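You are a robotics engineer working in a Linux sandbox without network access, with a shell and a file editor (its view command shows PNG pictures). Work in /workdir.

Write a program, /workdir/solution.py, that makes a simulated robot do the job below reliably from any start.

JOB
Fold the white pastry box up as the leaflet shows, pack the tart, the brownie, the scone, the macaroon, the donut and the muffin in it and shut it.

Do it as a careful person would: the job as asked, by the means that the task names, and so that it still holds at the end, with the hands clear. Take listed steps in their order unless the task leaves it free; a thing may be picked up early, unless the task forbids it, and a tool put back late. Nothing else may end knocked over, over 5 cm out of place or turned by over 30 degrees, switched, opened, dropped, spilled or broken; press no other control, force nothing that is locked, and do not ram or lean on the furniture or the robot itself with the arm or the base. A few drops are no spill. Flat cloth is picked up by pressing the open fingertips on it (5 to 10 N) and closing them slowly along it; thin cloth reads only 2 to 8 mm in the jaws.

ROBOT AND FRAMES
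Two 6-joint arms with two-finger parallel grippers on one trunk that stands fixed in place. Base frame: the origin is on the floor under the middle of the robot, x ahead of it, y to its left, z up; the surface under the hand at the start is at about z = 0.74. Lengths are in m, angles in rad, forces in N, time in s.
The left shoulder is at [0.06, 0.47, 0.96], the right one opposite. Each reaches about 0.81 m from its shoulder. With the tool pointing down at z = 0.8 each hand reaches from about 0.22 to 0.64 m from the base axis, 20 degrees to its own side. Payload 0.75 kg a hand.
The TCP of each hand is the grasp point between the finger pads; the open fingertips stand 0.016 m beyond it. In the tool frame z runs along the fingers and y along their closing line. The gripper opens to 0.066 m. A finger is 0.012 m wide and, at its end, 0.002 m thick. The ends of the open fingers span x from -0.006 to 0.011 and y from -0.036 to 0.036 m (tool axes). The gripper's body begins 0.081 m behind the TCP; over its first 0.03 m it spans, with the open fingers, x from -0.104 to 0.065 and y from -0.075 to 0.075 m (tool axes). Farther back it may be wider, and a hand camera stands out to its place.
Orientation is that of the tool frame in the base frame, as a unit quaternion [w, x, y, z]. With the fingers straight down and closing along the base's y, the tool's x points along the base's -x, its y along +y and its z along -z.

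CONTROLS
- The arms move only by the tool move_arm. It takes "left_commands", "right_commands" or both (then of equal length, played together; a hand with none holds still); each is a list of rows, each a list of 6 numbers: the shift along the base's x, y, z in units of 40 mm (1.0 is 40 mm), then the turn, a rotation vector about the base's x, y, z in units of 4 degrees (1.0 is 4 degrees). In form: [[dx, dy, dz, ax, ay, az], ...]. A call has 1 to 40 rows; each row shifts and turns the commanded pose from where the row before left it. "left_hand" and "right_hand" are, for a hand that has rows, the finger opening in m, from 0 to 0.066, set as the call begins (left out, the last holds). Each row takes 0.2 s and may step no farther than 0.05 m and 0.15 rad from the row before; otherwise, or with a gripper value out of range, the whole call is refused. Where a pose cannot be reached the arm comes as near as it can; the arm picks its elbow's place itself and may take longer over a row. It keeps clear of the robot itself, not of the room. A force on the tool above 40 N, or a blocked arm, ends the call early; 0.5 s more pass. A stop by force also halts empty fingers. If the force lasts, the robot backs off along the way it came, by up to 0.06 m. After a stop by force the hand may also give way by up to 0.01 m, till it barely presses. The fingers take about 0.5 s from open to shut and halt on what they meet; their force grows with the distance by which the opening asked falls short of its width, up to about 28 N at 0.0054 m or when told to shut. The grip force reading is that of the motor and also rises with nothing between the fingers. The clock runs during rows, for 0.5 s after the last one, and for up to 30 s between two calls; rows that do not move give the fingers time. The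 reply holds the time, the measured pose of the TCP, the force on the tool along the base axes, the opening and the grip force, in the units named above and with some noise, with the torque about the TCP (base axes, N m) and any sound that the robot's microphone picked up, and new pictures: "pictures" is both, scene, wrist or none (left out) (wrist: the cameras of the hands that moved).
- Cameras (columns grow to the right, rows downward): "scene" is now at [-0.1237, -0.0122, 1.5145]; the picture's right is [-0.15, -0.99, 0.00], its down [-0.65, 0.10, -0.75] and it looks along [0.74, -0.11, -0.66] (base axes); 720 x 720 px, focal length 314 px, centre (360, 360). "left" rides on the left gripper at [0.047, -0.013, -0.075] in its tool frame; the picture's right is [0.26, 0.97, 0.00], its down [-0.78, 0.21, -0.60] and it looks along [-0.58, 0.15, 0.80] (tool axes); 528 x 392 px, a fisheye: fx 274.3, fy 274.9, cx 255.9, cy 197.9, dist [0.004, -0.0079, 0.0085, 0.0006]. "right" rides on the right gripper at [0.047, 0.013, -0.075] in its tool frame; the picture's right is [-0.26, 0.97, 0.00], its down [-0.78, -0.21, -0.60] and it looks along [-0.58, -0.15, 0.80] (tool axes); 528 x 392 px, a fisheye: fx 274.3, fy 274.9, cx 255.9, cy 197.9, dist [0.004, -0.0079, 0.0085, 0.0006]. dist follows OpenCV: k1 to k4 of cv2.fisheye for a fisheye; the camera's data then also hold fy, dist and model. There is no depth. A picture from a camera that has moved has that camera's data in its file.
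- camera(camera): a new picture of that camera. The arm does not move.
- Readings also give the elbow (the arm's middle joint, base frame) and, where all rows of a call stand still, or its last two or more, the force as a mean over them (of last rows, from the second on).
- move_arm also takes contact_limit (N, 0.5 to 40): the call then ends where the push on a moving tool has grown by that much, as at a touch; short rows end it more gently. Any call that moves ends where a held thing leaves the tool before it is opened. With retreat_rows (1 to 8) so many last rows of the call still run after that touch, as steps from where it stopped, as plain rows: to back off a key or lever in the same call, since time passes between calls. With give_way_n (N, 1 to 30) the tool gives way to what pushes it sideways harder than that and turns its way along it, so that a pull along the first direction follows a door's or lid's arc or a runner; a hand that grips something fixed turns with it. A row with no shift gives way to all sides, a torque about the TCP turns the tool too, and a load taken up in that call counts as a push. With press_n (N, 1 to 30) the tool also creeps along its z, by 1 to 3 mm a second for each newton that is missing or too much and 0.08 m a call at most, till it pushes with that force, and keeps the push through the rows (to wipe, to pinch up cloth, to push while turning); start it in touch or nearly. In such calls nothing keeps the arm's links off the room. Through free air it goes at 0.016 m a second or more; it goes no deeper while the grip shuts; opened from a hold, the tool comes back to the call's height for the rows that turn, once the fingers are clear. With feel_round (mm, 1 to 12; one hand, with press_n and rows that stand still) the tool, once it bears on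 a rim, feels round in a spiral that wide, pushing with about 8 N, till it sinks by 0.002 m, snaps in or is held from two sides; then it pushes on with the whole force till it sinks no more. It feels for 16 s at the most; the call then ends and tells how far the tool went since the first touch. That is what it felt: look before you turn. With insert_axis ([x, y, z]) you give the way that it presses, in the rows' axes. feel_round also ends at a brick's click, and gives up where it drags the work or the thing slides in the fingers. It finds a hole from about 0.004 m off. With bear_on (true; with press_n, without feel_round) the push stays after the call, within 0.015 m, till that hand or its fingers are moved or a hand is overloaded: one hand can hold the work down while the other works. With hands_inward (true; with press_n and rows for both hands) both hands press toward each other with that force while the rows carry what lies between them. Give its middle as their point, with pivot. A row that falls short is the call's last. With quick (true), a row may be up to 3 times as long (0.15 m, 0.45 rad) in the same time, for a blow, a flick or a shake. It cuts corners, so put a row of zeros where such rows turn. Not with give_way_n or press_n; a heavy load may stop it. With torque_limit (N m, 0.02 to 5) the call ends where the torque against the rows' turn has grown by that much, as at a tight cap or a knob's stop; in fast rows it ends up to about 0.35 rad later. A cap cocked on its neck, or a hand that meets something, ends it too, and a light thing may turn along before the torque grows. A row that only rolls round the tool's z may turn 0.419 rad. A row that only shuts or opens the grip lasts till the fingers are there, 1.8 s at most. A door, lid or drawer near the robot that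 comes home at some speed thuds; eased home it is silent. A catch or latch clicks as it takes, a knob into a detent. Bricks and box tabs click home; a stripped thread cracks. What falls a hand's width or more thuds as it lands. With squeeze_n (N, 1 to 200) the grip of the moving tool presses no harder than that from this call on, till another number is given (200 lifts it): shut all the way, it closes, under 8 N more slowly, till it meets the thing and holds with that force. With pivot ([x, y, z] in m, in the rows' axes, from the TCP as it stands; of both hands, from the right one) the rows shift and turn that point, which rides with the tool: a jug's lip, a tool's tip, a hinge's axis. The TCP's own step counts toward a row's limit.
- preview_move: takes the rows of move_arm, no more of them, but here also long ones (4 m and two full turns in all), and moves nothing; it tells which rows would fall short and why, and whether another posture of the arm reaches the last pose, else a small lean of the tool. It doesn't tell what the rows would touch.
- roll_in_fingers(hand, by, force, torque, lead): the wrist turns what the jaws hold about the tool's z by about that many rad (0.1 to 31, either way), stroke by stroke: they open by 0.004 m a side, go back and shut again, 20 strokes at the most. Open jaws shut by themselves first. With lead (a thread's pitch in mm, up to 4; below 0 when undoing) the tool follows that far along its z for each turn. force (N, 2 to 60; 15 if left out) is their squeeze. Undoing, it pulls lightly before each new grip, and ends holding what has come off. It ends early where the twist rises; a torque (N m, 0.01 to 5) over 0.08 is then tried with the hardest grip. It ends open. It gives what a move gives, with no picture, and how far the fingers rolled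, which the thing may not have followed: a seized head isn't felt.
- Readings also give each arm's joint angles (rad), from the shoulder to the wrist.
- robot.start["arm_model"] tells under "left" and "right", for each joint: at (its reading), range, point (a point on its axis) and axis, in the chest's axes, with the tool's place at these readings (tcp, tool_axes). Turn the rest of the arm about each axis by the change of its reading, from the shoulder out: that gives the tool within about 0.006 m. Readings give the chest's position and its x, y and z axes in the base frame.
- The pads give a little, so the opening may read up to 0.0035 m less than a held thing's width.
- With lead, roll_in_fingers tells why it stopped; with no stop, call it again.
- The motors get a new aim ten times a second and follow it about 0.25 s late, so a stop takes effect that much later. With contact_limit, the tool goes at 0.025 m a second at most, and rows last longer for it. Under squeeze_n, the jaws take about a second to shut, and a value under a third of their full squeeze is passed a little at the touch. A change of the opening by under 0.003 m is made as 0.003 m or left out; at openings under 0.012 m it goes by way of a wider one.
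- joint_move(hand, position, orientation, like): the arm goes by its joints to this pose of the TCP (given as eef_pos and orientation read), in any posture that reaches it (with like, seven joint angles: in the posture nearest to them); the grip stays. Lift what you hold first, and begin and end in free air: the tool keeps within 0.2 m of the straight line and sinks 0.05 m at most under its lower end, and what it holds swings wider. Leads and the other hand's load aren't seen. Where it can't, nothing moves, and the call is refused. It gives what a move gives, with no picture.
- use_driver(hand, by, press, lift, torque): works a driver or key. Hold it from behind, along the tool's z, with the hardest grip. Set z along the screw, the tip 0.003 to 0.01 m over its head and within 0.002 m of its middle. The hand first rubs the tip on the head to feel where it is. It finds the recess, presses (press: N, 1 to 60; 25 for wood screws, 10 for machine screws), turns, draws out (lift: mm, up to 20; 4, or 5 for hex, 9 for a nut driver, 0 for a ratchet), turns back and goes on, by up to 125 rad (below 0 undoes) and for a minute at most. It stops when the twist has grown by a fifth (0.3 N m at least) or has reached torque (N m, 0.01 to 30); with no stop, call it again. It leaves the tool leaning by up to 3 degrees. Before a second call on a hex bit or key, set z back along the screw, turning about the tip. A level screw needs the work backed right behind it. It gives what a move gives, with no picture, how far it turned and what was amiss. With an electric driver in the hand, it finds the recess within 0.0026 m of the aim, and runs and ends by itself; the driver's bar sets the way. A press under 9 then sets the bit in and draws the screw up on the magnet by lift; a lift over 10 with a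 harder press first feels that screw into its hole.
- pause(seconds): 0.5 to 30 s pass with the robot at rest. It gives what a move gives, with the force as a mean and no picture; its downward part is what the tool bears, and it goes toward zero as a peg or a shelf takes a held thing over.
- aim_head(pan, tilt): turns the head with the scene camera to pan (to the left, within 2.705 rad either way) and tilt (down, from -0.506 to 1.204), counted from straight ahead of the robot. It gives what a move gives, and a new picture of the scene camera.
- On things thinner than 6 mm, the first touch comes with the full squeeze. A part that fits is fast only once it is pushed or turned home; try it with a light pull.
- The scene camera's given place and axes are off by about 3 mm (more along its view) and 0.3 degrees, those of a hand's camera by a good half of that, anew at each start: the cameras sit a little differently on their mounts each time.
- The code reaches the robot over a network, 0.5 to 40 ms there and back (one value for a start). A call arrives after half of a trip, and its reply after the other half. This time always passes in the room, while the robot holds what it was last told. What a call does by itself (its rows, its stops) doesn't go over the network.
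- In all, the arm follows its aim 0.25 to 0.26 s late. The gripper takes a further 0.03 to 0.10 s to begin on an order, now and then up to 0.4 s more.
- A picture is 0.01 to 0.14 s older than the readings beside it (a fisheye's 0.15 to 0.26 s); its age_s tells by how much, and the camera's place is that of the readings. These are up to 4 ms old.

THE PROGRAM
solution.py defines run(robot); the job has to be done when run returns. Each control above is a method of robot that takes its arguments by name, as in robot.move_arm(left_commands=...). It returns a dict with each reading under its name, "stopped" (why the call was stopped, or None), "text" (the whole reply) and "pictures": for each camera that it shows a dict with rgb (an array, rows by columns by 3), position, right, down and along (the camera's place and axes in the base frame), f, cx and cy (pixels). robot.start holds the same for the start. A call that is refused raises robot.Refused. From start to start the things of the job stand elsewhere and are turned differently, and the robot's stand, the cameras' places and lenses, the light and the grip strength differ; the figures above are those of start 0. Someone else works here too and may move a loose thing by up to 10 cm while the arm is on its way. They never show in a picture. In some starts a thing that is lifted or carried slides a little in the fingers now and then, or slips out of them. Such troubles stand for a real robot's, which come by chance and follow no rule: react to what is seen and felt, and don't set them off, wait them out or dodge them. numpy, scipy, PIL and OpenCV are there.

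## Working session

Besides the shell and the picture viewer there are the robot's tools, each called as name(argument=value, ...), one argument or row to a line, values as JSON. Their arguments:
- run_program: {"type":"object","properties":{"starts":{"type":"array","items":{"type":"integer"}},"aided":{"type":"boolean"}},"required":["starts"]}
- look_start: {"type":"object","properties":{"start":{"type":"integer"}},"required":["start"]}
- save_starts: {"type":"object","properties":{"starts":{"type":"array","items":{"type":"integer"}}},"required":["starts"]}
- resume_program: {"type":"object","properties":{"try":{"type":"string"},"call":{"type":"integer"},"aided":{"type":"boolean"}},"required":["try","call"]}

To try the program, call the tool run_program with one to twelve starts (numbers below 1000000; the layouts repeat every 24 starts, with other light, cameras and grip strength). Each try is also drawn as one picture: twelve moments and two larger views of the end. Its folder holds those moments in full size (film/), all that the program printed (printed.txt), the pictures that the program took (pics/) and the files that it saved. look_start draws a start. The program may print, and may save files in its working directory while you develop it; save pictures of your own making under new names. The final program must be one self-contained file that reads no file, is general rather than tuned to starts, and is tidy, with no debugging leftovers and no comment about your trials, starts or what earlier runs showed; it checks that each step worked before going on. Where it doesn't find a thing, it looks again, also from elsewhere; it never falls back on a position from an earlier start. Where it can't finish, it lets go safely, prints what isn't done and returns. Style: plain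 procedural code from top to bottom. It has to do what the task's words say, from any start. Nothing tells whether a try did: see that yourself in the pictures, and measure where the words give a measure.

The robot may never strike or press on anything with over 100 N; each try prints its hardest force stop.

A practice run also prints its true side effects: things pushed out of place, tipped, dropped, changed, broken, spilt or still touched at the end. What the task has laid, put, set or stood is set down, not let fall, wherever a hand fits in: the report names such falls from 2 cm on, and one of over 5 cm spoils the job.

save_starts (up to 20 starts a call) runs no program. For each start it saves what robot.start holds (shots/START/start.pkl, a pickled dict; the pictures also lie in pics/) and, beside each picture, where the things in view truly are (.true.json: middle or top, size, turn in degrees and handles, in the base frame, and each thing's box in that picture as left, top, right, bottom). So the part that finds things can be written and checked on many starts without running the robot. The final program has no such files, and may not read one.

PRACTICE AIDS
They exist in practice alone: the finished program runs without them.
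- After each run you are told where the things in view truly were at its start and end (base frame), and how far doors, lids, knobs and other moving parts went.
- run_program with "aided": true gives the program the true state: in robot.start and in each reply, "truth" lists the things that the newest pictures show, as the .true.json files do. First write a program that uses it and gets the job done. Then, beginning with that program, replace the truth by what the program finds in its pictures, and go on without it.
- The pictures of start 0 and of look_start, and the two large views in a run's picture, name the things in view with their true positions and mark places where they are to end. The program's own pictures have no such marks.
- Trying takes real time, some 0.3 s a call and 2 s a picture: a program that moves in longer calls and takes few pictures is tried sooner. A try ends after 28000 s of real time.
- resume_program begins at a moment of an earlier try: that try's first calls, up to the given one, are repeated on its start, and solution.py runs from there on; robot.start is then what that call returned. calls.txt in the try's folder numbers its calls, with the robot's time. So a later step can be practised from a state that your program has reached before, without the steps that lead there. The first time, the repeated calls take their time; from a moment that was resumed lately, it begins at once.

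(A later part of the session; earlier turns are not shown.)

```bash
cd /workdir && ls dev && wc -l dev/p[0-9]_*.py && cat dev/p7_fold.py
```

```text
base.py
dbg.py
dbg_old.py
e0.py
e1.py
e10.py
e11.py
e12.py
e13.py
e14.py
e15.py
e16.py
e17.py
e18.py
e19.py
e2.py
e20.py
e21.py
e22.py
e23.py
e24.py
e25.py
e26.py
e27.py
e28.py
e3.py
e30.py
e31.py
e32.py
e4.py
e5.py
e6.py
e7.py
e8.py
e9.py
kin.py
p1_core.py
p2_model.py
p3_room.py
p4_move.py
p5_plan.py
p6_hold.py
p7_fold.py
p8_lid.py
p9_pack.py
state.py
x4_plan.py
x5_hold.py
x6_fold.py
x7_lid.py
   193 dev/p1_core.py
   373 dev/p2_model.py
   147 dev/p3_room.py
   236 dev/p4_move.py
   261 dev/p5_plan.py
   321 dev/p6_hold.py
   370 dev/p7_fold.py
   228 dev/p8_lid.py
   416 dev/p9_pack.py
  2545 total
# ---------------------------------------------------------------- working at a crease
# A spot is a place on a crease with a way to stand over it: the jaws close across the crease, `finger`
# is the outer one, and the tool leans along the crease. Depths run inward from the crease, heights up
# from the table; a tilt leans the hand's body inward.

def crease_spot(name, offset, finger, lean):
    _, crease, reach, _ = PANELS[name]
    inward = -box_way(*reach)
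    along = np.cross(inward, UP)
    tool = turn(inward, lean) @ tool_axes(np.arctan2(along[1], along[0]) + (np.pi if finger > 0 else 0))
    return {'at': box_point(*crease) + offset * along, 'inward': inward, 'along': along, 'tool': tool, 'finger': finger}


def inner_tip(spot, opening):
    """The inner fingertip in the tool frame; the outer one for an opening below zero."""
    return lowest_corner(spot['tool'], -spot['finger'] * opening / 2)


def inner_pose(spot, depth, height, tilt, opening):
    tool = turn(-spot['along'], tilt) @ spot['tool']
    return tip_pose(spot['at'] + depth * spot['inward'] + height * UP, tool, inner_tip(spot, opening))


def outer_pose(spot, depth, height, tilt, opening):
    return inner_pose(spot, depth, height, tilt, -opening)


def tip_heights(hand, spot):
    """Heights of the inner and the outer fingertip over the table."""
    return np.array([tip_now(hand, inner_tip(spot, s * jaws(hand)[0]))[2] - TABLE for s in (1, -1)])


def tip_depth(hand, spot):
    return (tip_now(hand, inner_tip(spot, jaws(hand)[0])) - spot['at']) @ spot['inward']


def pin(hand, spot, depth, height, tilt, opening, force, share=1.0, shove=0.0, degrees=4.0, **options):
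    """Press with the inner fingertip, which bears `share` of the force; the outer one bears the rest.
    The hand also shoves inward with so many newtons."""
    push = pressing(1.0, inner_tip(spot, (2 * share - 1) * opening), shove * spot['inward'] - force * UP)
    move({hand: [inner_pose(spot, depth, height, tilt, opening)]}, push={hand: push}, step=0.004, degrees=degrees, **options)


def check_jaws(hand, what, low=0.0004, high=0.003):
    if not low <= jaws(hand)[0] <= high:
        raise Mishap(f'{what} is not in the jaws')


def grasp_card(hand, pose, what, *limits):
    move({hand: [pose]}, step=0.01)
    set_jaws(hand, 0.0, rows=4)
    check_jaws(hand, what, *limits)


def spring_back(degrees):
    """The angle a crease keeps after it was bent this far."""
    return max(0.0, 0.55 * (degrees - 12))


# ---------------------------------------------------------------- the side walls

SIDES = ('side+', 'side-')
SWEEP_OPENING = 0.03


def lift_spot(name, offset, finger, lean, twist=0):
    spot = crease_spot(name, offset, finger, lean)
    return dict(spot, tool=turn(UP, twist) @ spot['tool'])


def lift_need(name):
    return need('left', product(np.arange(-0.08, 0.081, 0.02), (1, -1), (0, 6, -6, 12, -12)),
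                lambda *option: [inner_pose(crease_spot(name, *option), 0.008, 0.0, tilt, OPEN) for tilt in (-4, 12, 28)],
                lambda offset, finger, lean: (offset / 0.2) ** 2 + (lean / 12) ** 2)


def land(spot):
    """Touch the card with the inner fingertip and the table with the outer one, and slide that one up against the
    wall's edge. Returns the heights at which the inner and the outer one touched."""
    move({'left': [inner_pose(spot, 0.008, 0.009, 2, OPEN)]}, step=0.006)
    pin('left', spot, 0.008, 0.0, 2, OPEN, 10, wait=1)
    inner = tip_heights('left', spot)[0]
    move({'left': [inner_pose(spot, 0.008, 0.011, -4.5, OPEN)]}, step=0.004, touching=('left',))
    pin('left', spot, 0.008, 0.004, -4.5, OPEN, 8, share=0, wait=1)
    outer, aim = tip_heights('left', spot)[1], OPEN - WALL + 0.002
    for shove in (4, 8, 12):
        pin('left', spot, aim, 0.004, -4.5, OPEN, 8, share=0, shove=shove, wait=1)
        if tip_depth('left', spot) > aim - 0.001:
            break
    return np.array([inner, outer])


def pinch_up(spot, touch, tilts):
    """Pin the floor with the inner fingertip, squeeze the wall's edge with the outer one and tilt the hand.
    Returns the angle at which the wall was last felt between the fingers."""
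    tilt, depth = -np.degrees((touch[0] - touch[1]) / OPEN) - 0.2, tip_depth('left', spot)
    for _ in range(3):
        pin('left', spot, depth, touch[0], tilt, OPEN, 22, share=0.6, degrees=1, wait=1)
        error = np.diff(tip_heights('left', spot) - touch)[0]
        if -0.0006 < error < 0.0003:
            break
        tilt -= np.degrees(error / OPEN)
    shift_aim('left', np.outer([1, 1, 0, 0, 0], 0.001 * spot['inward']), squeeze_n=4.5, left_hand=WALL - 0.004)
    depth, reached = tip_depth('left', spot), 0.0
    for tilt in tilts:
        pin('left', spot, depth + 0.001, touch[0], tilt, jaws('left')[0], 22, degrees=4, wait=35 if tilt == 8 else 0)
        opening, force = jaws('left')
        if force < 1.5 or opening < WALL - 0.002:
            break
        reached = np.degrees(np.arcsin(np.clip((tip_heights('left', spot)[1] - touch[1]) / WALL, 0, 1)))
    move({'left': [inner_pose(spot, depth, 0.008, tilt, jaws('left')[0])]}, touching=('left',), step=0.004, wait=1)
    move({'left': [inner_pose(spot, 0.008, 0.018, 0, OPEN)]}, grip={'left': OPEN}, squeeze_n=200, look=True)
    return reached


def lift_side(name):
    """Pinch a side wall off the table till a fingertip fits under its edge."""
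    rest('right')
    for number in range(6):
        option = settle(lift_need(name))
        pose = inner_pose(lift_spot(name, *option), 0.008, 0.018, 0, OPEN)
        if not number or distance_to('left', pose) > 0.035:
            approach('left', pose, OPEN)
        spot, before = lift_spot(name, *option), crease_angle(name)
        felt = pinch_up(spot, land(spot), (8, 13, 19, 27))
        set_creases({name: max(before, spring_back(felt))}, 0.05)
        look_close('left')
        if crease_angle(name) > (10 if number < 3 else 7.5):
            return
    raise Mishap('the side wall stays on the table')


def sweep_pose(spot, angle, bite, tilt):
    """The outer finger carries a wall at this angle, with the wall's edge `bite` above the fingertip."""
    angle, lean = np.radians(angle), np.radians(min(-tilt, 90 - angle))
    height = max(WALL * np.sin(angle) - bite * np.cos(lean) + CARD, 0.002)
    return outer_pose(spot, bite * np.sin(lean) - WALL * np.cos(angle), height, tilt, SWEEP_OPENING)


def sweep_need(name):
    """The finger is best set near the front, where the other hand holds the box against its push."""
    front = -PANELS[name][2][0]
    return need('left', product(front * np.array([0.075, 0.05, 0.025, 0.0]), (1, -1), range(-40, 41, 10), (-18, -12)),
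                lambda *option: [sweep_pose(crease_spot(name, *option[:3]), angle, 0.012, option[3]) for angle in (0, 90, 150)],
                lambda offset, finger, lean, tilt: (front * offset / 0.075 - 1) ** 2 * 0.7 + (lean / 55) ** 2 + ((tilt + 18) / 25) ** 2,
                SWEEP_OPENING)


def sweep_over(spot, tilt, start):
    """Get the outer finger under a wall's edge, carry the wall over, press it down and let it spring back.
    Returns whether it went nearly flat."""
    finger, bite = inner_tip(spot, -SWEEP_OPENING), np.clip(WALL * np.sin(np.radians(start)), 0.004, 0.014)
    tcp, tool = sweep_pose(spot, start, bite, tilt)
    move({'left': [(tcp - 0.009 * spot['inward'], tool)]}, push={'left': pressing(2, finger)}, step=0.006, wait=1)
    move({'left': [(tcp, tool)]}, push={'left': pressing(5, finger, spot['inward'])}, step=0.003, wait=1)
    rising = [sweep_pose(spot, angle, bite + 0.002, tilt) for angle in np.arange(start + 8, max(60, start + 9), 8)]
    move({'left': rising}, push={'left': pressing(4, finger, spot['inward'])}, step=0.012)
    poses = [sweep_pose(spot, angle, 0.014, tilt) for angle in range(70, 161, 10)]
    move({'left': poses[int(max(0, start - 55) / 10):]}, touching=('left',), step=0.012)
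    for _ in range(10):
        height = tip_heights('left', spot)[1]
        if height < 0.0095:
            break
        angle = 183 - np.degrees(np.arcsin(np.clip((height - 0.002) / 0.042, 0, 1)))
        move({'left': [sweep_pose(spot, angle, 0.011, tilt)]}, push={'left': pressing(25, finger)}, wait=8)
    flat = tip_heights('left', spot)[1] < 0.014
    move({'left': poses[-2::-1] + [raised(poses[0], 0.09)]}, touching=('left',), step=0.015, look=True)
    return flat


def fold_side(name):
    if crease_angle(name) < 7.5:
        lift_side(name)
    *option, tilt = hold_for(sweep_need(name), FRONT_HOLDS)
    spot, start = crease_spot(name, *option), crease_angle(name)
    tcp, tool = sweep_pose(spot, start, 0.0, tilt)
    approach('left', (tcp - 0.01 * spot['inward'] + 0.012 * UP, tool), SWEEP_OPENING)
    flat = sweep_over(crease_spot(name, *option), tilt, start)
    ears = family(name)[1:]
    outcomes = [dict(zip([name] + ears, angles)) for angles in ((90, -41, -41), (45, 0, 0), (25, 0, 0), (start / 2, 0, 0))]
    if judge('left', outcomes) != 0 or not flat:
        raise Mishap('the side wall does not stand')


def side_needs(name, more=()):
    return [lift_need(name)] + with_holder([sweep_need(name), *more], FRONT_HOLDS)


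def easier_side():
    """The side wall for which the flat blank can be placed better."""
    find_pastries()
    return min(SIDES, key=lambda name: best_place(side_needs(name), False, np.zeros(len(state['loose']), bool))[0])


# ---------------------------------------------------------------- the ears

EARS = ('back ear-', 'front ear-', 'front ear+', 'back ear+')
EAR_PINCH = ((0.034, 0.044), (0.0, 0.046), (-0.014, 0.04), (-0.024, 0.03), (-0.03, 0.018), (-0.034, 0.003))


def ear_pose(name, flip, lean, angle, height=0.036, slant=4):
    """The jaws hold an ear, bent by this angle, near its free end; the side wall is held nearly upright."""
    end, inward = box_way(*PANELS[name][2]), -box_way(*PANELS[PANELS[name][0]][2])
    swing = turn(np.cross(inward, UP), slant) @ turn(np.cross(end, inward), angle)
    tool = tool_axes(np.arctan2(end[1], end[0]) + flip * np.pi, end, lean)
    hinge = box_point(0, 0, CARD) + EAR_Y * end - SIDE_X * inward
    return tip_pose(hinge + swing @ (0.04 * end + height * UP), swing @ tool)


def ear_need(name):
    return need('left', product((0, 1), range(-20, 21, 5)), lambda *option: [ear_pose(name, *option, angle) for angle in range(-30, 151, 30)],
                lambda flip, lean: (lean / 30) ** 2, 0.02)


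def fold_ear(name):
    """Take an ear by its faces and turn it in, well past the square."""
    option = hold_for(ear_need(name), FRONT_HOLDS)
    start = np.clip(crease_angle(name), -30, 90)
    approach('left', ear_pose(name, *option, start, 0.07), 0.055)
    try:
        grasp_card('left', ear_pose(name, *option, start), 'the ear')
        move({'left': [ear_pose(name, *option, angle) for angle in np.arange(152, start, -8)[::-1]]}, degrees=8.2, touching=('left',), wait=2)
        check_jaws('left', 'the ear')
    except Mishap:
        let_go()
        approach('left', ear_pose(name, *option, 30, 0.1), OPEN)
        judge('left', [{name: angle} for angle in (-41, -10, 20, 50, 78)])
        raise
    move({'left': [ear_pose(name, *option, angle, slant=(angle - 112) / 8) for angle in range(144, 79, -8)]}, degrees=8.2, touching=('left',))
    set_jaws('left', 0.025)
    move({'left': [ear_pose(name, *option, 80, 0.075, 0)]})
    set_creases({name: 78})


def squeeze_pose(name, finger, lean, beyond, opening, height=0.03):
    """The outer finger lies outside a side wall, `beyond` the crease of one of its ears."""
    side = PANELS[name][0]
    spot = crease_spot(side, (EAR_Y + beyond) * PANELS[name][2][1] * PANELS[side][2][0], finger, lean)
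    return outer_pose(spot, -0.001 - min(opening / 8, 0.003), height, 0, opening)


def squeeze_need(name):
    return need('left', product((1, -1), range(-20, 21, 10)), lambda *option: [squeeze_pose(name, *option, *step) for step in EAR_PINCH[::2]],
                lambda finger, lean: (lean / 30) ** 2, 0.04)


def squeeze_ear(name):
    """Press a back ear flat against its side wall, so that it springs back no farther than the box's end."""
    option = hold_for(squeeze_need(name), FRONT_HOLDS)
    approach('left', squeeze_pose(name, *option, *EAR_PINCH[0], 0.075), EAR_PINCH[0][1])
    for beyond, opening in EAR_PINCH:
        move({'left': [squeeze_pose(name, *option, beyond, opening)]}, grip={'left': opening}, touching=('left',), step=0.01, wait=1)
    set_jaws('left', 0.0, rows=10)
    check_jaws('left', 'the ear', 0.0022, 0.01)
    for beyond, opening in EAR_PINCH[-3:0:-1]:
        move({'left': [squeeze_pose(name, *option, beyond, opening)]}, grip={'left': opening}, touching=('left',), step=0.01)
    move({'left': [squeeze_pose(name, *option, 0.02, 0.046, height) for height in (0.03, 0.075)]})
    set_creases({name: 95})


def ear_needs():
    return [ear_need(name) for name in EARS] + [squeeze_need(name) for name in EARS[::3]]


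# ---------------------------------------------------------------- the front wall
# Paths: depth and height of a fingertip, and for the roll also the tilt and the opening.

FRONT_LIFT = 12
RAISE_PATH = ((-0.115, 0.012), (-0.088, 0.012), (-0.078, 0.035), (-0.06, 0.053), (-0.035, 0.064), (-0.002, 0.066))
ROLL_PATH = ((-0.1, 0.046, -30, 0.02), (-0.08, 0.052, -30, 0.02), (-0.06, 0.072, -30, 0.02), (-0.036, 0.086, -30, 0.02),
             (-0.02, 0.09, -30, 0.046), (0.0, 0.092, -30, 0.046), (0.019, 0.087, -30, 0.046), (0.031, 0.076, -30, 0.046),
             (0.0375, 0.064, -30, 0.046), (0.038, 0.054, -26, 0.045), (0.033, 0.039, -20, 0.038), (0.028, 0.032, -16, 0.032),
             (0.023, 0.027, -12, 0.026), (0.017, 0.023, -8, 0.02), (0.011, 0.021, -5, 0.013),
             (0.024, 0.018, -3, 0.03), (0.024, 0.005, -3, 0.03))


def side_grasp(sign, y, flip, lean, lift, height=0.028):
    """The jaws hold a side wall while the box's front is lifted by so many degrees about its back crease."""
    pose = tip_pose(box_point(sign * SIDE_X, y, height), tool_axes(box_heading(90 + 180 * flip), box_way(0, -1), lean))
    return turned_pose(pose, box_point(0, END_Y), turn(box_way(-1, 0), lift))


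def front_need(poses_of, opening, keep_off=None):
    """The right hand works at the front crease; `poses_of` gives its poses for a spot."""
    return need('right', product((0.0, 0.012, -0.012), (1, -1), range(-40, 41, 10)), lambda *option: poses_of(crease_spot('front', *option)),
                lambda offset, finger, lean: (offset / 0.12) ** 2 + (lean / 55) ** 2, opening, keep_off)


def raise_poses(spot, path=RAISE_PATH):
    rise = 2 * END_Y * np.sin(np.radians(FRONT_LIFT))
    return [outer_pose(spot, depth + 0.004, height + rise, -25, SWEEP_OPENING) for depth, height in path]


def raise_needs():
    grasp = need('left', product((-1, 1), (0.0, 0.025), (0, 1), (25, 15, 35)),
                 lambda *option: [side_grasp(*option, lift) for lift in (0, FRONT_LIFT)],
                 lambda sign, y, flip, lean: ((lean - 25) / 40) ** 2 + 4 * y, 0.01)
    return [front_need(raise_poses, SWEEP_OPENING), grasp]


def raise_front():
    """The left hand lifts the box's front by a side wall; the right one gets a finger under the front wall and stands it up."""
    needs = raise_needs()
    option, grasp = settle(*needs), choose(needs[1])
    approach('left', side_grasp(*grasp, 0, 0.07), 0.04)
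    grasp_card('left', side_grasp(*grasp, 0), 'the side wall')
    state['arm']['left']['holds'] = 'wall'
    approach('right', raise_poses(crease_spot('front', *option), [(-0.125, 0.02)])[0], SWEEP_OPENING)
    spot = crease_spot('front', *option)
    poses = raise_poses(spot)
    move({'right': raise_poses(spot, [(-0.125, 0.012)])})
    move({'left': [side_grasp(*grasp, lift) for lift in (4, 8, FRONT_LIFT)]}, step=0.008, touching=('left',))
    move({'right': poses[:2]}, step=0.008, touching=('right',))
    move({'right': poses[2:]}, push={'right': pressing(2, inner_tip(spot, -SWEEP_OPENING), spot['inward'])}, step=0.008, wait=8)
    move({'right': raise_poses(spot, ((-0.03, 0.085), (-0.06, 0.11), (-0.1, 0.11)))})
    move({'left': [side_grasp(*grasp, lift) for lift in (8, 4, 0)]}, step=0.008, touching=('left',))
    set_jaws('left', 0.03)
    state['arm']['left']['holds'] = None
    move({'left': [side_grasp(*grasp, 0, 0.08)]})
    move({'right': raise_poses(spot, [(-0.11, 0.07)])}, look=True)
    judge('right', [{'front': angle} for angle in (36, 18, 0)])
    if crease_angle('front') < 25:
        raise Mishap('the front wall stays down')


def roll_poses(spot):
    return [inner_pose(spot, *step) for step in ROLL_PATH]


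def roll_need():
    return front_need(lambda spot: roll_poses(spot)[::2] + [outer_pose(spot, 0.0, 0.0, 0, 0.007)], 0.04)


def press_tabs_home(option, squeeze):
    """Squeeze the rolled wall lightly and stroke it downward, so that its tabs slide into their slots."""
    move({'right': [outer_pose(crease_spot('front', *option), -0.009, 0.02, 0, 0.024)]}, grip={'right': 0.024}, squeeze_n=200, step=0.004)
    spot = crease_spot('front', *option)
    move({'right': [outer_pose(spot, -0.0012, 0.02, 0, 0.007)]}, grip={'right': 0.0}, squeeze_n=squeeze, wait=7, touching=('right',))
    move({'right': [outer_pose(spot, -0.0012, 0.008, 0, 0.007)]}, push={'right': pressing(2 * squeeze)}, step=0.002, wait=3)


def roll_front():
    """The inner finger rolls the inner wall over the ears while the outer one keeps the front wall upright."""
    if crease_angle('front') < 25:
        raise_front()
    option, clicks = hold_for(roll_need(), FLOOR_HOLDS), state['clicks']
    approach('right', inner_pose(crease_spot('front', *option), -0.11, 0.085, -30, 0.02), 0.02, height=0.11)
    spot = crease_spot('front', *option)
    for pose, (_, height, _, opening) in zip(roll_poses(spot), ROLL_PATH[:-2]):
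        push = pressing(2.5, inner_tip(spot, opening), spot['inward'] if height > 0.07 else -UP)
        move({'right': [pose]}, grip={'right': opening}, push={'right': push}, step=0.008, wait=1)
    move({'right': roll_poses(spot)[-2:]}, grip={'right': 0.03}, touching=('right',), step=0.004, wait=1)
    for opening in (0.02, 0.012, 0.0):
        move({'right': [outer_pose(spot, -0.002, 0.005, -3, opening)]}, grip={'right': opening}, touching=('right',), wait=5)
    for squeeze in (7, 10, 14):
        if state['clicks'] < clicks + 2:
            press_tabs_home(option, squeeze)
    move({'right': [outer_pose(spot, -0.012, height, 0, 0.03) for height in (0.015, 0.03, 0.09)]}, grip={'right': 0.03}, squeeze_n=200,
         touching=('right',), step=0.01, look=True)
    if state['clicks'] == clicks:
        judge('right', [dict(zip(family('front'), angles)) for angles in ((40, 0, 10), (42, 10, 40), (45, 35, 55), (90, 74, 105))])
        raise Mishap('the tabs did not click home')
    set_creases({'front': 90, 'top': 88, 'inner': 92}, 0.005)
    set_creases(dict.fromkeys(SIDES + EARS[1:3], 90), 0.005)


def front_needs():
    return raise_needs() + with_holder([roll_need()], FLOOR_HOLDS)
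```

```bash
cd /workdir && cat dev/p5_plan.py dev/p6_hold.py
```

```text
# ---------------------------------------------------------------- reach and clearance

REST = {'left': (0.27, 0.43, 1.03), 'right': (0.27, -0.43, 1.03)}


def posture(hand, tcp, tool):
    """For many poses at once: the wrist's reach, the waist's and the shoulder's angle, and the forearm's axes as rows."""
    w = tcp - WRIST_TO_TCP * tool[..., 2] - SHOULDER[hand]
    reach, waist = np.linalg.norm(w, axis=-1), np.arctan2(w[..., 1], w[..., 0])
    slope, crook = np.arctan2(np.hypot(w[..., 0], w[..., 1]), w[..., 2]), np.arccos(np.minimum(reach / 0.605, 1))
    c, s, up, out = np.cos(waist), np.sin(waist), np.cos(slope + crook), np.sin(slope + crook)
    axes = np.stack([up * c, up * s, -out, -s, c, 0 * s, out * c, out * s, up], -1)
    return reach, waist, slope - crook - ELBOW_BEND, axes.reshape(*reach.shape, 3, 3)


def strain(hand, tcp, tool):
    """How near poses are to the arm's limits: 0 is easy, over 1 is not to be used."""
    reach, waist, shoulder, forearm = posture(hand, tcp, tool)
    m = forearm @ tool
    roll, bend = np.arctan2(m[..., 1, 2], m[..., 0, 2]), np.arccos(np.clip(m[..., 2, 2], -1, 1))
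    spin = np.arctan2(m[..., 2, 1], -m[..., 2, 0])
    terms = [(reach - 0.52) / 0.072, (0.24 - reach) / 0.08, (0.6 - bend) / 0.35, (bend - 1.75) / 0.3,
             (np.abs(roll) - 1.9) / 0.8, (np.abs(spin) - 2.2) / 0.65, (np.abs(waist) - 1.7) / 0.5, (shoulder - 0.93) / 0.2]
    return np.maximum(np.max(terms, 0), 0)


def arm_balls(hand, tcp, tool, opening):
    """Centres and radii of balls that cover the fingers (the first eight, from the tips up), the hand and the forearm."""
    balls = [(x, s * (opening / 2 + y), z, r) for x, y, z, r in
             ((0.003, 0.003, 0.006, 0.007), (0.001, 0.007, -0.009, 0.012), (-0.001, 0.011, -0.03, 0.017),
              (-0.003, 0.016, -0.058, 0.027)) for s in (1, -1)]
    balls += [(0.0, y, -0.097, 0.025) for y in (-0.058, -0.029, 0.0, 0.029, 0.058)]
    balls += [(-0.05, 0.0, -0.115, 0.028), (-0.08, 0.0, -0.108, 0.031), (0.04, 0.0, -0.097, 0.026)]
    balls = np.array(balls + [(0.0, 0.0, z, 0.042) for z in (-0.135, -0.17, -WRIST_TO_TCP)])
    centres = tcp[..., None, :] + balls[:, :3] @ np.swapaxes(tool, -1, -2)
    forearm = centres[..., -1:, :] - np.linspace(0.06, FOREARM, 5)[:, None] * posture(hand, tcp, tool)[3][..., 2:, :]
    return np.concatenate([centres, forearm], -2), np.r_[balls[:, 3], np.full(5, 0.045)]


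def stacked(poses):
    return np.array([pose[0] for pose in poses]), np.array([pose[1] for pose in poses])


def standing_arm(hand):
    return arm_balls(hand, *state['arm'][hand]['goal'], state['arm'][hand]['opening'])


def gaps_to_each(balls, things):
    """The clearance of sets of balls from each of some other balls."""
    squares = (balls[0] ** 2).sum(-1)[..., None] + (things[0] ** 2).sum(-1)[..., None, :] - 2 * balls[0] @ np.swapaxes(things[0], -1, -2)
    return (np.sqrt(np.maximum(squares, 0)) - balls[1][:, None] - things[1]).min(-2)


def gap_between(balls, things):
    return gaps_to_each(balls, things).min(-1, initial=1.0)


def gap_to_room(balls):
    """Clearance of a hand's body from the table, and of the whole arm from the platform and the leaflet."""
    centres, radii = balls
    table = (centres[..., 6:, 2] - radii[6:] - TABLE).min(-1)
    platform = np.linalg.norm(np.maximum(centres[..., [0, 2]] - [PLATFORM_FRONT, PLATFORM_TOP], 0), axis=-1)
    return np.minimum(table, (np.minimum(platform - 0.012, gap_to_leaflet(centres) - 0.006) - radii).min(-1))


def frames_with(degrees):
    """The panels' frames, with some creases at other angles than they have now."""
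    angles = state['x'][CREASES].copy()
    for name, angle in degrees.items():
        angles[HINGES.index(name)] = np.radians(angle)
    return panel_frames(state['x'][BOX], angles)


def family(name):
    """A panel and all that hang on it."""
    return [name] + [n for child in PANELS if PANELS[child][0] == name for n in family(child)]


def card_points(part='floor', degrees=()):
    """Points on the edges of a panel and of all that hang on it, and on the face of the lid."""
    frames, edges = frames_with(dict(degrees)), np.flatnonzero(np.isin(MARKS['panel'], family(part)))[::3]
    face = np.array([(x, y, 0.0) for x in (-0.06, -0.02, 0.02, 0.06) for y in (0.2, 0.24, 0.28, 0.32)])
    return np.vstack([place_marks(frames, edges), face @ frames['lid'][0].T + frames['lid'][1]])


def standing_card():
    points = card_points()
    points = points[points[:, 2] > TABLE + 0.02]
    return points, np.zeros(len(points))


def pastry_balls(places):
    centres = np.reshape(places, (-1, 3)) * [1, 1, 0] + (TABLE + 0.006) * UP
    return centres, np.full(len(centres), PASTRY_RADIUS)


def places_of(pastries):
    return [pastry['at'] for pastry in pastries]


def loose_pastries():
    return pastry_balls(places_of(state['loose']))


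def packed_pastries():
    return pastry_balls([box_point(*slot) for slot in state['packed']])


def joined(*sets):
    return np.vstack([balls[0] for balls in sets]), np.concatenate([balls[1] for balls in sets])


# ---------------------------------------------------------------- needs
# A need lists the ways in which a hand could do a step: for each option a few telling poses,
# kept in the box frame so that they can be judged for other places of the box too.

TOO_HARD = 6


def need(hand, options, poses_of, dislike, opening=OPEN, keep_off=None):
    options = list(options)
    tcp, tool = stacked([stacked(poses_of(*option)) for option in options])
    centres, radii = arm_balls(hand, tcp, tool, opening)
    keep_off = keep_off or pastry_balls([])
    return {'hand': hand, 'options': options, 'tcp': in_box(tcp), 'tool': about_z(-state['x'][BOX[2]]) @ tool, 'opening': opening,
            'dislike': np.array([dislike(*option) for option in options]), 'keep off': (in_box(keep_off[0]), keep_off[1]),
            'crowding': (0.016 - gap_between((centres[..., :-5, :], radii[:-5]), keep_off).min(1)) / 0.016}


def need_poses(wanted, box):
    spin = about_z(box[2])
    return wanted['tcp'] @ spin.T + [box[0], box[1], TABLE], spin @ wanted['tool']


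def option_balls(wanted, box, number):
    centres, radii = arm_balls(wanted['hand'], *(part[number] for part in need_poses(wanted, box)), wanted['opening'])
    return centres.reshape(-1, 3), np.tile(radii, len(centres))


def troubles(wanted, box, avoid=None):
    """For each option how near it comes to the limits (over 1 is too near), and which pastries are in its way."""
    tcp, tool = need_poses(wanted, box)
    balls = arm_balls(wanted['hand'], tcp, tool, wanted['opening'])
    tips = balls[0][..., :2, :]
    overhang = np.where(tips[..., 2] < TABLE + 0.013, (0.022 - within_table(tips)) / 0.012, 0).max(-1)
    forearm = (balls[0][..., -5:, :] - [box[0], box[1], TABLE]) @ about_z(box[2]), balls[1][-5:]
    terms = [strain(wanted['hand'], tcp, tool), (0.025 - gap_to_room(balls)) / 0.02, overhang,
             (0.025 - gap_between(forearm, wanted['keep off'])) / 0.025]
    if avoid is not None:
        terms.append((0.05 - gap_between(balls, avoid)) / 0.035)
    trouble = np.maximum(np.max(terms, (0, 2)), wanted['crowding'])
    if 'lid' in wanted:
        lid = wanted['lid'] @ about_z(box[2]).T + [box[0], box[1], TABLE]
        trouble = np.maximum(trouble, (0.025 - gap_to_room((lid, np.zeros(lid.shape[1])))) / 0.02)
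    return trouble, gaps_to_each(balls, loose_pastries()).min(1) < 0.006


def cost_of(trouble, limit):
    return np.minimum(trouble, 2.0) ** 2 + TOO_HARD * (trouble > limit)


def weigh(wanted, box, avoid=None, limit=1.0):
    """The best option's number, cost and trouble, and the pastries in its way. Where the other hand holds the box
    meanwhile, an option also bears what it costs that hand to keep clear of it."""
    trouble, blocked = troubles(wanted, box, avoid)
    cost = cost_of(trouble, limit) + wanted['dislike']
    if 'holder' in wanted:
        alone = troubles(wanted['holder'], box)[0]
        holding = np.maximum(np.vstack([wanted['nearness'], alone]), alone)
        extra = cost_of(holding, limit) + wanted['holder']['dislike']
        cost += extra[:-1].min(1) - extra[-1].min()
        trouble = np.maximum(trouble, holding[:-1].min(1))
    best = (cost + blocked.sum(1)).argmin()
    return best, cost[best], trouble[best], blocked[best]


def choose(wanted):
    """The best option as the box lies now, or None if none will do."""
    best, _, trouble, blocked = weigh(wanted, state['x'][BOX])
    return wanted['options'][best] if trouble <= 1 and not blocked.any() else None


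def best_option(wanted, boxes):
    """The cost and the option that does best at all these poses of the box."""
    trouble, blocked = (np.max(part, 0) for part in zip(*[troubles(wanted, box) for box in boxes]))
    cost = cost_of(trouble, 1.1) + wanted['dislike'] + TOO_HARD * blocked.any(1)
    return cost.min(), wanted['options'][cost.argmin()]


# ---------------------------------------------------------------- ways through free air

def raised(pose, height):
    """The pose lifted till the lowest part of the hand is at least `height` over the table."""
    centres, radii = arm_balls('left', *pose, OPEN)
    lowest = min((centres[:19, 2] - radii[:19]).min(), (pose[0] + pose[1] @ TIP)[2])
    return pose[0] + UP * max(0.0, TABLE + height - lowest), pose[1]


def route(hand, pose, height, retreat):
    """Poses that lead up, across by the joints over all that stands in the way, and to just over the given pose.
    On the way across, the waist swings outward by `retreat`."""
    start = raised(state['arm'][hand]['goal'], height)
    first, last = inverse(hand, *start, state['arm'][hand]['q']), inverse(hand, *raised(pose, height))
    count = int((np.abs(last - first).max() + 2 * retreat) / 0.1) + 1
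    outward = np.array([retreat if hand == 'left' else -retreat, 0, 0, 0, 0, 0])
    steps = [first + (last - first) * t + outward * min(1, 4 * t, 4 - 4 * t) for t in np.linspace(0, 1, count + 1)]
    tcp, tool = stacked([raised(forward(hand, q), height) for q in steps])
    lifts = np.arange(0, 0.25, 0.015)
    balls = arm_balls(hand, tcp[:, None] + lifts[:, None] * UP, np.repeat(tool[:, None], len(lifts), 1), OPEN)
    gaps = np.minimum(gap_to_room(balls), gap_between(balls, standing_card()))
    lift = np.pad(lifts[np.minimum(gaps, 0.018).argmax(1)], 1)
    return list(zip(tcp + np.max([lift[:-2], lift[1:-1], lift[2:]], 0)[:, None] * UP, tool))


def rest_pose(hand):
    return np.array(REST[hand]), tool_axes(0.0)


def is_idle(hand):
    return not is_pressing(hand) and not state['arm'][hand]['holds']


def travel(hand, pose, height=0.07, **options):
    """Take a hand through free air to a pose, by a way that keeps clear of the other arm."""
    if not state['arm'][hand]['exact']:
        move({hand: [raised(state['arm'][hand]['goal'], height)]})
        fix_aim(hand)
    avoid, best = standing_arm(other(hand)), (-np.inf, None)
    for retreat, extra in ((0, 0), (0.2, 0), (0, 0.08), (0.4, 0), (0.4, 0.08), (0.7, 0.08)):
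        poses = route(hand, pose, height + extra, retreat)
        gaps = gap_between(arm_balls(hand, *stacked(poses), OPEN), avoid)
        best = max(best, (gaps.min(), poses), key=lambda b: b[0])
        if gaps.min() >= min(0.04, gaps[0], gaps[-1]):
            break
    move({hand: best[1] + [pose]}, step=0.04, degrees=8.0, **options)


def rest(hand):
    if is_pressing(hand):
        lift_off(hand)
    if np.linalg.norm(state['arm'][hand]['goal'][0] - REST[hand]) > 0.02:
        travel(hand, rest_pose(hand))


def make_way(hand, pose):
    """Send the other hand to its rest if it has nothing to do and stands near this pose."""
    if is_idle(other(hand)) and gap_between(arm_balls(hand, *pose, OPEN), standing_arm(other(hand))) < 0.15:
        rest(other(hand))


def lift_off(hand, height=0.03):
    tcp, tool = state['arm'][hand]['goal']
    move({hand: [(tcp + 0.004 * UP, tool)]}, step=0.002, touching=(hand,))
    move({hand: [(tcp + height * UP, tool)]})


def draw_back(hand, distance, **options):
    tcp, tool = state['arm'][hand]['goal']
    move({hand: [(tcp - distance * tool[:, 2], tool)]}, step=0.012, **options)


# ---------------------------------------------------------------- keeping the box in sight

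def set_creases(degrees, spread=0.07):
    """Note new angles of creases. Those known only roughly are springy, and each picture may correct them."""
    for name, angle in degrees.items():
        reset([CREASE[name]], np.radians(angle), spread)
        state['springy'][name] = spread > 0.01


def crease_angle(name):
    return np.degrees(state['x'][CREASE[name]])


def fit_scene(view, moved=0.01):
    """Fit the box to a picture of the scene camera, searching widely if it is not where it was."""
    loosen(BOX, [moved, moved, 4 * moved])
    loosen([CREASE[name] for name, springy in state['springy'].items() if springy and state['cov'][CREASE[name], CREASE[name]] < 0.003], 0.05)
    count, share = fit_view(view, (8, 5, 3, 2, 2))
    if share < 0.7:
        near = dict(view)
        loosen(BOX, [0.1, 0.1, 0.4])
        found, wide = fit_view(view, (5, 3, 2, 2), search_box(view))
        if wide < share + 0.15 or found < count:
            view.update(near)
    accept(view)


def fit_close(view):
    loosen(BOX, [0.004, 0.004, 0.016])
    count, share = fit_view(view, (16, 10, 6, 4, 3, 2))
    if count >= 15 and share > 0.4:
        accept(view)


def look_over(moved=0.01):
    view = snapshot('scene')
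    fit_scene(view, moved)
    return view


def look_close(hand):
    """Fit the box to the picture that came with the hand's last move, after a look from above."""
    view, before = hand_view(hand), state['x'][BOX].copy()
    look_over()
    fit_close(view)
    if np.abs((state['x'][BOX] - before) / [0.025, 0.025, 0.2]).max() > 1:
        raise Mishap('the box has been moved')


def approach(hand, pose, opening, **options):
    """Travel to a pose beside the work and look from there."""
    make_way(hand, pose)
    travel(hand, pose, grip={hand: opening}, squeeze_n=200, look=True, **options)
    look_close(hand)


def judge(hand, candidates):
    """Which of some sets of crease angles the hand's last picture and one from above bear out; returns its number."""
    close, above = hand_view(hand), snapshot('scene')
    weights = 1 + np.isin(MARKS['panel'], [panel for name in candidates[0] for panel in family(name)])
    prior, fits, scores = {'fit': (state['x'], state['cov'])}, [], []
    for degrees in candidates:
        accept(prior)
        set_creases(degrees, 0.1)
        fit_scene(above)
        fit_close(close)
        fits.append({'fit': (state['x'], state['cov'])})
        scores.append(sum(weights @ (2 * view['met'] - view['wanted']) for view in (above, close)))
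    state['scores'] = scores
    accept(fits[np.argmax(scores)])
    return np.argmax(scores)


# ---------------------------------------------------------------- holding and sliding the box

FRONT_HOLDS = [(x, -0.182) for x in (0, 0.03, -0.03, 0.06, -0.06)]
FLOOR_HOLDS = [(x, y) for y in (0.02, 0.045, 0.07) for x in (0, 0.025, -0.025)]
DRAG_HOLDS = [(0, y) for y in (0, 0.03, -0.03, 0.06, -0.06)]


def lowest_corner(tool, y):
    """The corner of a fingertip that meets a level surface first."""
    slope = np.clip(-tool[2, 0] / 0.05, -1, 1)
    return np.array([0.004 + 0.005 * slope, y, 0.016])


def outward_heading(hand, place):
    return np.arctan2(place[1] - SHOULDER[hand][1], place[0] - SHOULDER[hand][0])


def hold_pose(place, heading, lean):
    """Both open fingertips stand on a place, given in the box frame."""
    tool = tool_axes(box_heading(heading), about_z(box_heading(heading))[:, 0], lean)
    return tip_pose(box_point(*place), tool, lowest_corner(tool, 0.0))


def hold_need(hand, places):
    def dislike(place, heading, lean):
        swing = wrap(box_heading(heading) - outward_heading(hand, box_point(*place)))
        return 0.03 * places.index(place) + 0.3 * swing ** 2 + ((lean - 38) / 70) ** 2

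    ahead = 15 * round(np.degrees(outward_heading(hand, (0.4, 0.1)) - box_heading(0)) / 15)
    return need(hand, product(places, range(ahead - 75, ahead + 76, 15), (5, 15, 24, 32, 39, 46)), lambda *option: [hold_pose(*option)],
                dislike, OPEN, joined(standing_card(), packed_pastries()))


def with_holder(needs, places):
    """The needs of one hand, and the other hand's need to hold the box down meanwhile at one of the places."""
    holder = hold_need(other(needs[0]['hand']), places)
    centres, radii = arm_balls(holder['hand'], *need_poses(holder, state['x'][BOX]), OPEN)
    for wanted in needs:
        gaps = [gap_between((centres[:, 0, :-5], radii[:-5]), option_balls(wanted, state['x'][BOX], k)) for k in range(len(wanted['options']))]
        wanted['holder'], wanted['nearness'] = holder, (0.05 - np.array(gaps)) / 0.035
    return needs + [holder]


def turned_pose(pose, pivot, swing):
    return pivot + swing @ (pose[0] - pivot), swing @ pose[1]


def hold(hand, pose, force):
    """Touch down with each fingertip in turn to find the level, then press with both. Returns the levelled pose."""
    make_way(hand, pose)
    travel(hand, (pose[0] + 0.012 * UP, pose[1]), grip={hand: OPEN}, squeeze_n=200)
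    middle, axis, touch = pose[0] + pose[1] @ lowest_corner(pose[1], 0.0), np.cross(UP, pose[1][:, 1]), []
    for s in (1, -1):
        corner, (tcp, tool) = lowest_corner(pose[1], s * OPEN / 2), turned_pose(pose, middle, turn(axis, 3.5 * s))
        move({hand: [(tcp + 0.003 * UP, tool)]}, push={hand: pressing(9, corner)}, step=0.004, wait=1)
        touch.append(tip_now(hand, corner)[2])
    state['touch'] = touch
    pose = turned_pose(pose, middle, turn(axis, np.clip(np.degrees((touch[1] - touch[0]) / OPEN), -3, 3)))
    move({hand: [(pose[0] + 0.008 * UP, pose[1])]}, touching=(hand,), degrees=2)
    move({hand: [pose]}, push={hand: pressing(force, lowest_corner(pose[1], 0.0))}, step=0.003, wait=1)
    return pose


def hold_for(wanted, places):
    """Have the other hand hold the box down at one of the places, clear of the work. Returns the option for that work."""
    worker, hand = wanted['hand'], other(wanted['hand'])
    option = settle(*with_holder([wanted], places))
    avoid = option_balls(wanted, state['x'][BOX], wanted['options'].index(option))
    if is_pressing(hand):
        if state['held at'] in places and gap_between(standing_arm(hand), avoid) > 0.025:
            return option
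        lift_off(hand)
    holder = hold_need(hand, places)
    best, _, trouble, _ = weigh(holder, state['x'][BOX], avoid)
    if trouble > 1.2:
        raise Mishap('the other hand finds no place to hold the box')
    pose, state['held at'] = hold_pose(*holder['options'][best]), holder['options'][best][0]
    if is_pressing(worker):
        lift_off(worker)
    if gap_between(arm_balls(hand, *raised(pose, 0.06), OPEN), standing_arm(worker)) < 0.03:
        rest(worker)
    hold(hand, pose, 23)
    return option


def carried_along(pose, change):
    """Where a pose goes when the box shifts and turns by `change`."""
    middle, swing = box_point(0, 0), about_z(change[2])
    return swing @ (pose[0] - middle) + middle + [change[0], change[1], 0], swing @ pose[1]


def standing_walls():
    return [name for name in SIDES + ('front',) if crease_angle(name) > 75]


def wall_grasp(name, offset, finger, lean, height=0.03):
    return inner_pose(crease_spot(name, offset, finger, lean), 0.001, height, 0, 0.0)


def wall_need(hand):
    lid = card_points('back')
    return need(hand, product(standing_walls(), (0.0, 0.03, -0.03, 0.06, -0.06), (1, -1), range(-40, 41, 10)),
                lambda *option: [wall_grasp(*option), wall_grasp(*option, 0.07)],
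                lambda name, offset, finger, lean: (offset / 0.15) ** 2 + (lean / 55) ** 2, 0.03, (lid, np.zeros(len(lid))))


def carry_box(hand, option, change):
    """Take a standing wall by its faces, and shift and turn the box by it."""
    approach(hand, wall_grasp(*option, 0.07), 0.036)
    tcp, tool = wall_grasp(*option)
    grasp_card(hand, (tcp, tool), 'the wall', 0.0004, 0.009)
    poses = [carried_along((tcp + 0.003 * UP, tool), share * change) for share in np.linspace(0, 1, 11)]
    state['x'][BOX] += change
    move({hand: poses + [wall_grasp(*option)]}, touching=(hand,), step=0.012, degrees=4, wait=1)
    set_jaws(hand, 0.03)
    move({hand: [wall_grasp(*option, 0.08)]})
    look_over(0.02)


def drag_box(hand, option, change):
    """Shift the flat blank under two fingertips. It cannot be turned that way."""
    tcp, tool = hold(hand, hold_pose(*option), 14)
    way = np.r_[change[:2], 0.0]
    move({hand: [(tcp + way + 0.004 * unit(way), tool)]}, push={hand: pressing(14, lowest_corner(tool, 0.0), 0.3 * unit(way) - UP)}, step=0.01)
    state['x'][BOX] += change
    lift_off(hand, 0.07)
    look_over()


def move_box(target):
    """Bring the box to a new pose, in as many legs as the hands' reach asks for."""
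    flat = not standing_walls()
    for _ in range(5):
        change = np.r_[target[:2] - state['x'][BOX[:2]], 0.0 if flat else wrap(target[2] - state['x'][BOX[2]])]
        if np.abs(change / [0.008, 0.01, 0.045]).max() < 1:
            return
        needs = {hand: hold_need(hand, DRAG_HOLDS) if flat else wall_need(hand) for hand in HANDS}
        for share in (1.0, 0.6, 0.3):
            path = state['x'][BOX] + np.outer((0, share / 2, share), change)
            cost, option, hand = min((*best_option(needs[hand], path), hand) for hand in HANDS)
            if cost < TOO_HARD:
                break
        else:
            raise Mishap('no hand can move the box')
        rest(other(hand))
        (drag_box if flat else carry_box)(hand, option, share * change)


# ---------------------------------------------------------------- making room for a step

def moved_points(points, boxes):
    """Points given in the box frame, for each of many poses of the box."""
    c, s = np.cos(boxes[..., 2:]), np.sin(boxes[..., 2:])
    x, y = boxes[..., :1] + c * points[:, 0] - s * points[:, 1], boxes[..., 1:2] + s * points[:, 0] + c * points[:, 1]
    return np.stack([x, y, 0 * x + points[:, 2] + TABLE], -1)


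def box_clearance(boxes, lifts_lid):
    """How well the box keeps on the table and off the leaflet and the platform at these poses; under 0 will not do."""
    card = in_box(card_points())[::2]
    placed = moved_points(card, boxes)
    floor = moved_points(np.array([(*corner, 0.0) for corner in PANELS['floor'][3]]), boxes)
    platform = np.where(lifts_lid | (card[:, 2] > 0.02), placed[..., 0] - PLATFORM_FRONT - 0.008, 1.0)
    return np.minimum(within_table(floor).min(-1) + 0.02, np.minimum(gap_to_leaflet(placed) - 0.014, platform).min(-1))


def lies_on_card(place):
    return hidden_by_box({'pos': place - 0.1 * UP}, frames_with({}), place[None], 0.0)[0]


def swept_places(paths, places, margin=0.0):
    """At which of some places the card would push a pastry on each of these paths, or bears it already."""
    card, centres = in_box(card_points()), pastry_balls(places)[0]
    card, gaps = card[card[:, 2] < 0.04][::2], np.zeros(paths.shape[:2] + (len(centres),))
    for k in range(paths.shape[1]):
        gaps[:, k] = np.linalg.norm(moved_points(card, paths[:, k])[:, :, None, :2] - centres[:, :2], axis=-1).min(1)
    gaps -= PASTRY_RADIUS + margin
    pushed = (gaps[:, 1:-1].min(1) < np.minimum(0.002, gaps[:, 0] - 0.003)) | (gaps[:, -1] < 0.006)
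    return pushed | np.array([lies_on_card(centre) for centre in centres], bool)


def best_place(needs, lifts_lid, stuck):
    """The cost of the pose of the box that suits these needs best, the way there, and the pastries that are in the way.
    Those marked as stuck cannot be moved."""
    now, fees = state['x'][BOX].copy(), np.where(stuck, 12.0, 1.2)
    turns = np.radians(np.arange(-12, 49, 5)) if standing_walls() else now[2]
    grid = np.meshgrid(np.arange(0.28, 0.53, 0.0125), np.arange(-0.04, 0.33, 0.02), turns)
    boxes = np.vstack([now, np.stack(grid, -1).reshape(-1, 3)])
    boxes = boxes[box_clearance(boxes, lifts_lid) >= 0]
    paths = now + np.linspace(0, 1, 6)[:, None] * (boxes - now)[:, None]
    paths = paths[box_clearance(paths[:, 1:-1], False).min(1) > min(0.0, box_clearance(now, False)) - 0.012]
    if not len(paths):
        raise Mishap('there is no room for the box')
    swept, way = swept_places(paths, places_of(state['loose'])), np.linalg.norm((paths[:, -1] - now) * [1, 1, 0.1], axis=1)
    toll = 0.4 * (way > 0) + 1.5 * way
    bound = toll + swept @ fees
    for wanted in needs:
        for k in np.flatnonzero(bound < bound.min() + 24):
            trouble = np.maximum(strain(wanted['hand'], *need_poses(wanted, paths[k, -1])).max(1), wanted['crowding'])
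            bound[k] += (cost_of(trouble, 0.88) + wanted['dislike']).min()
    best = (np.inf, None, None)
    for k in np.argsort(bound)[:400]:
        if bound[k] >= best[0]:
            break
        weighed = [weigh(wanted, paths[k, -1], limit=0.88) for wanted in needs]
        blocked = np.any([swept[k]] + [entry[3] for entry in weighed], 0)
        best = min(best, (toll[k] + blocked @ fees + sum(entry[1] for entry in weighed), k, blocked), key=lambda b: b[0])
    return best[0], paths[best[1]], best[2]


def in_the_way(needs, path, places):
    """At which places a pastry would hinder the box on this path, or the hands at its end."""
    hindering = swept_places(path[None], places, 0.008)[0]
    for wanted in needs:
        hindering |= gaps_to_each(option_balls(wanted, path[-1], weigh(wanted, path[-1], limit=0.88)[0]), pastry_balls(places)) < 0.014
    return hindering


def make_room(needs, lifts_lid=False):
    """Slide the box to where the hands can meet these needs; pastries in the way are set aside first."""
    let_go()
    find_pastries()
    stuck = np.zeros(len(state['loose']), bool)
    for _ in range(14):
        _, path, blocked = best_place(needs, lifts_lid, stuck)
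        if not (blocked & ~stuck).any():
            break
        spots = free_spots()
        if set_aside([state['loose'][k] for k in np.flatnonzero(blocked)], spots, in_the_way(needs, path, spots), (0.38, -0.26)):
            find_pastries()
            stuck = np.zeros(len(state['loose']), bool)
        else:
            stuck |= blocked
    if blocked.any():
        raise Mishap('pastries stay in the way')
    move_box(path[-1])


def settle(*needs, lifts_lid=False):
    """The best option for the first need; room is made first if one of the needs cannot be met as things lie."""
    if any(choose(wanted) is None for wanted in needs) or box_clearance(state['x'][BOX], lifts_lid) < -0.008:
        make_room(needs, lifts_lid)
    option = choose(needs[0])
    if option is None:
        raise Mishap('the hands cannot reach the work')
    return option
```

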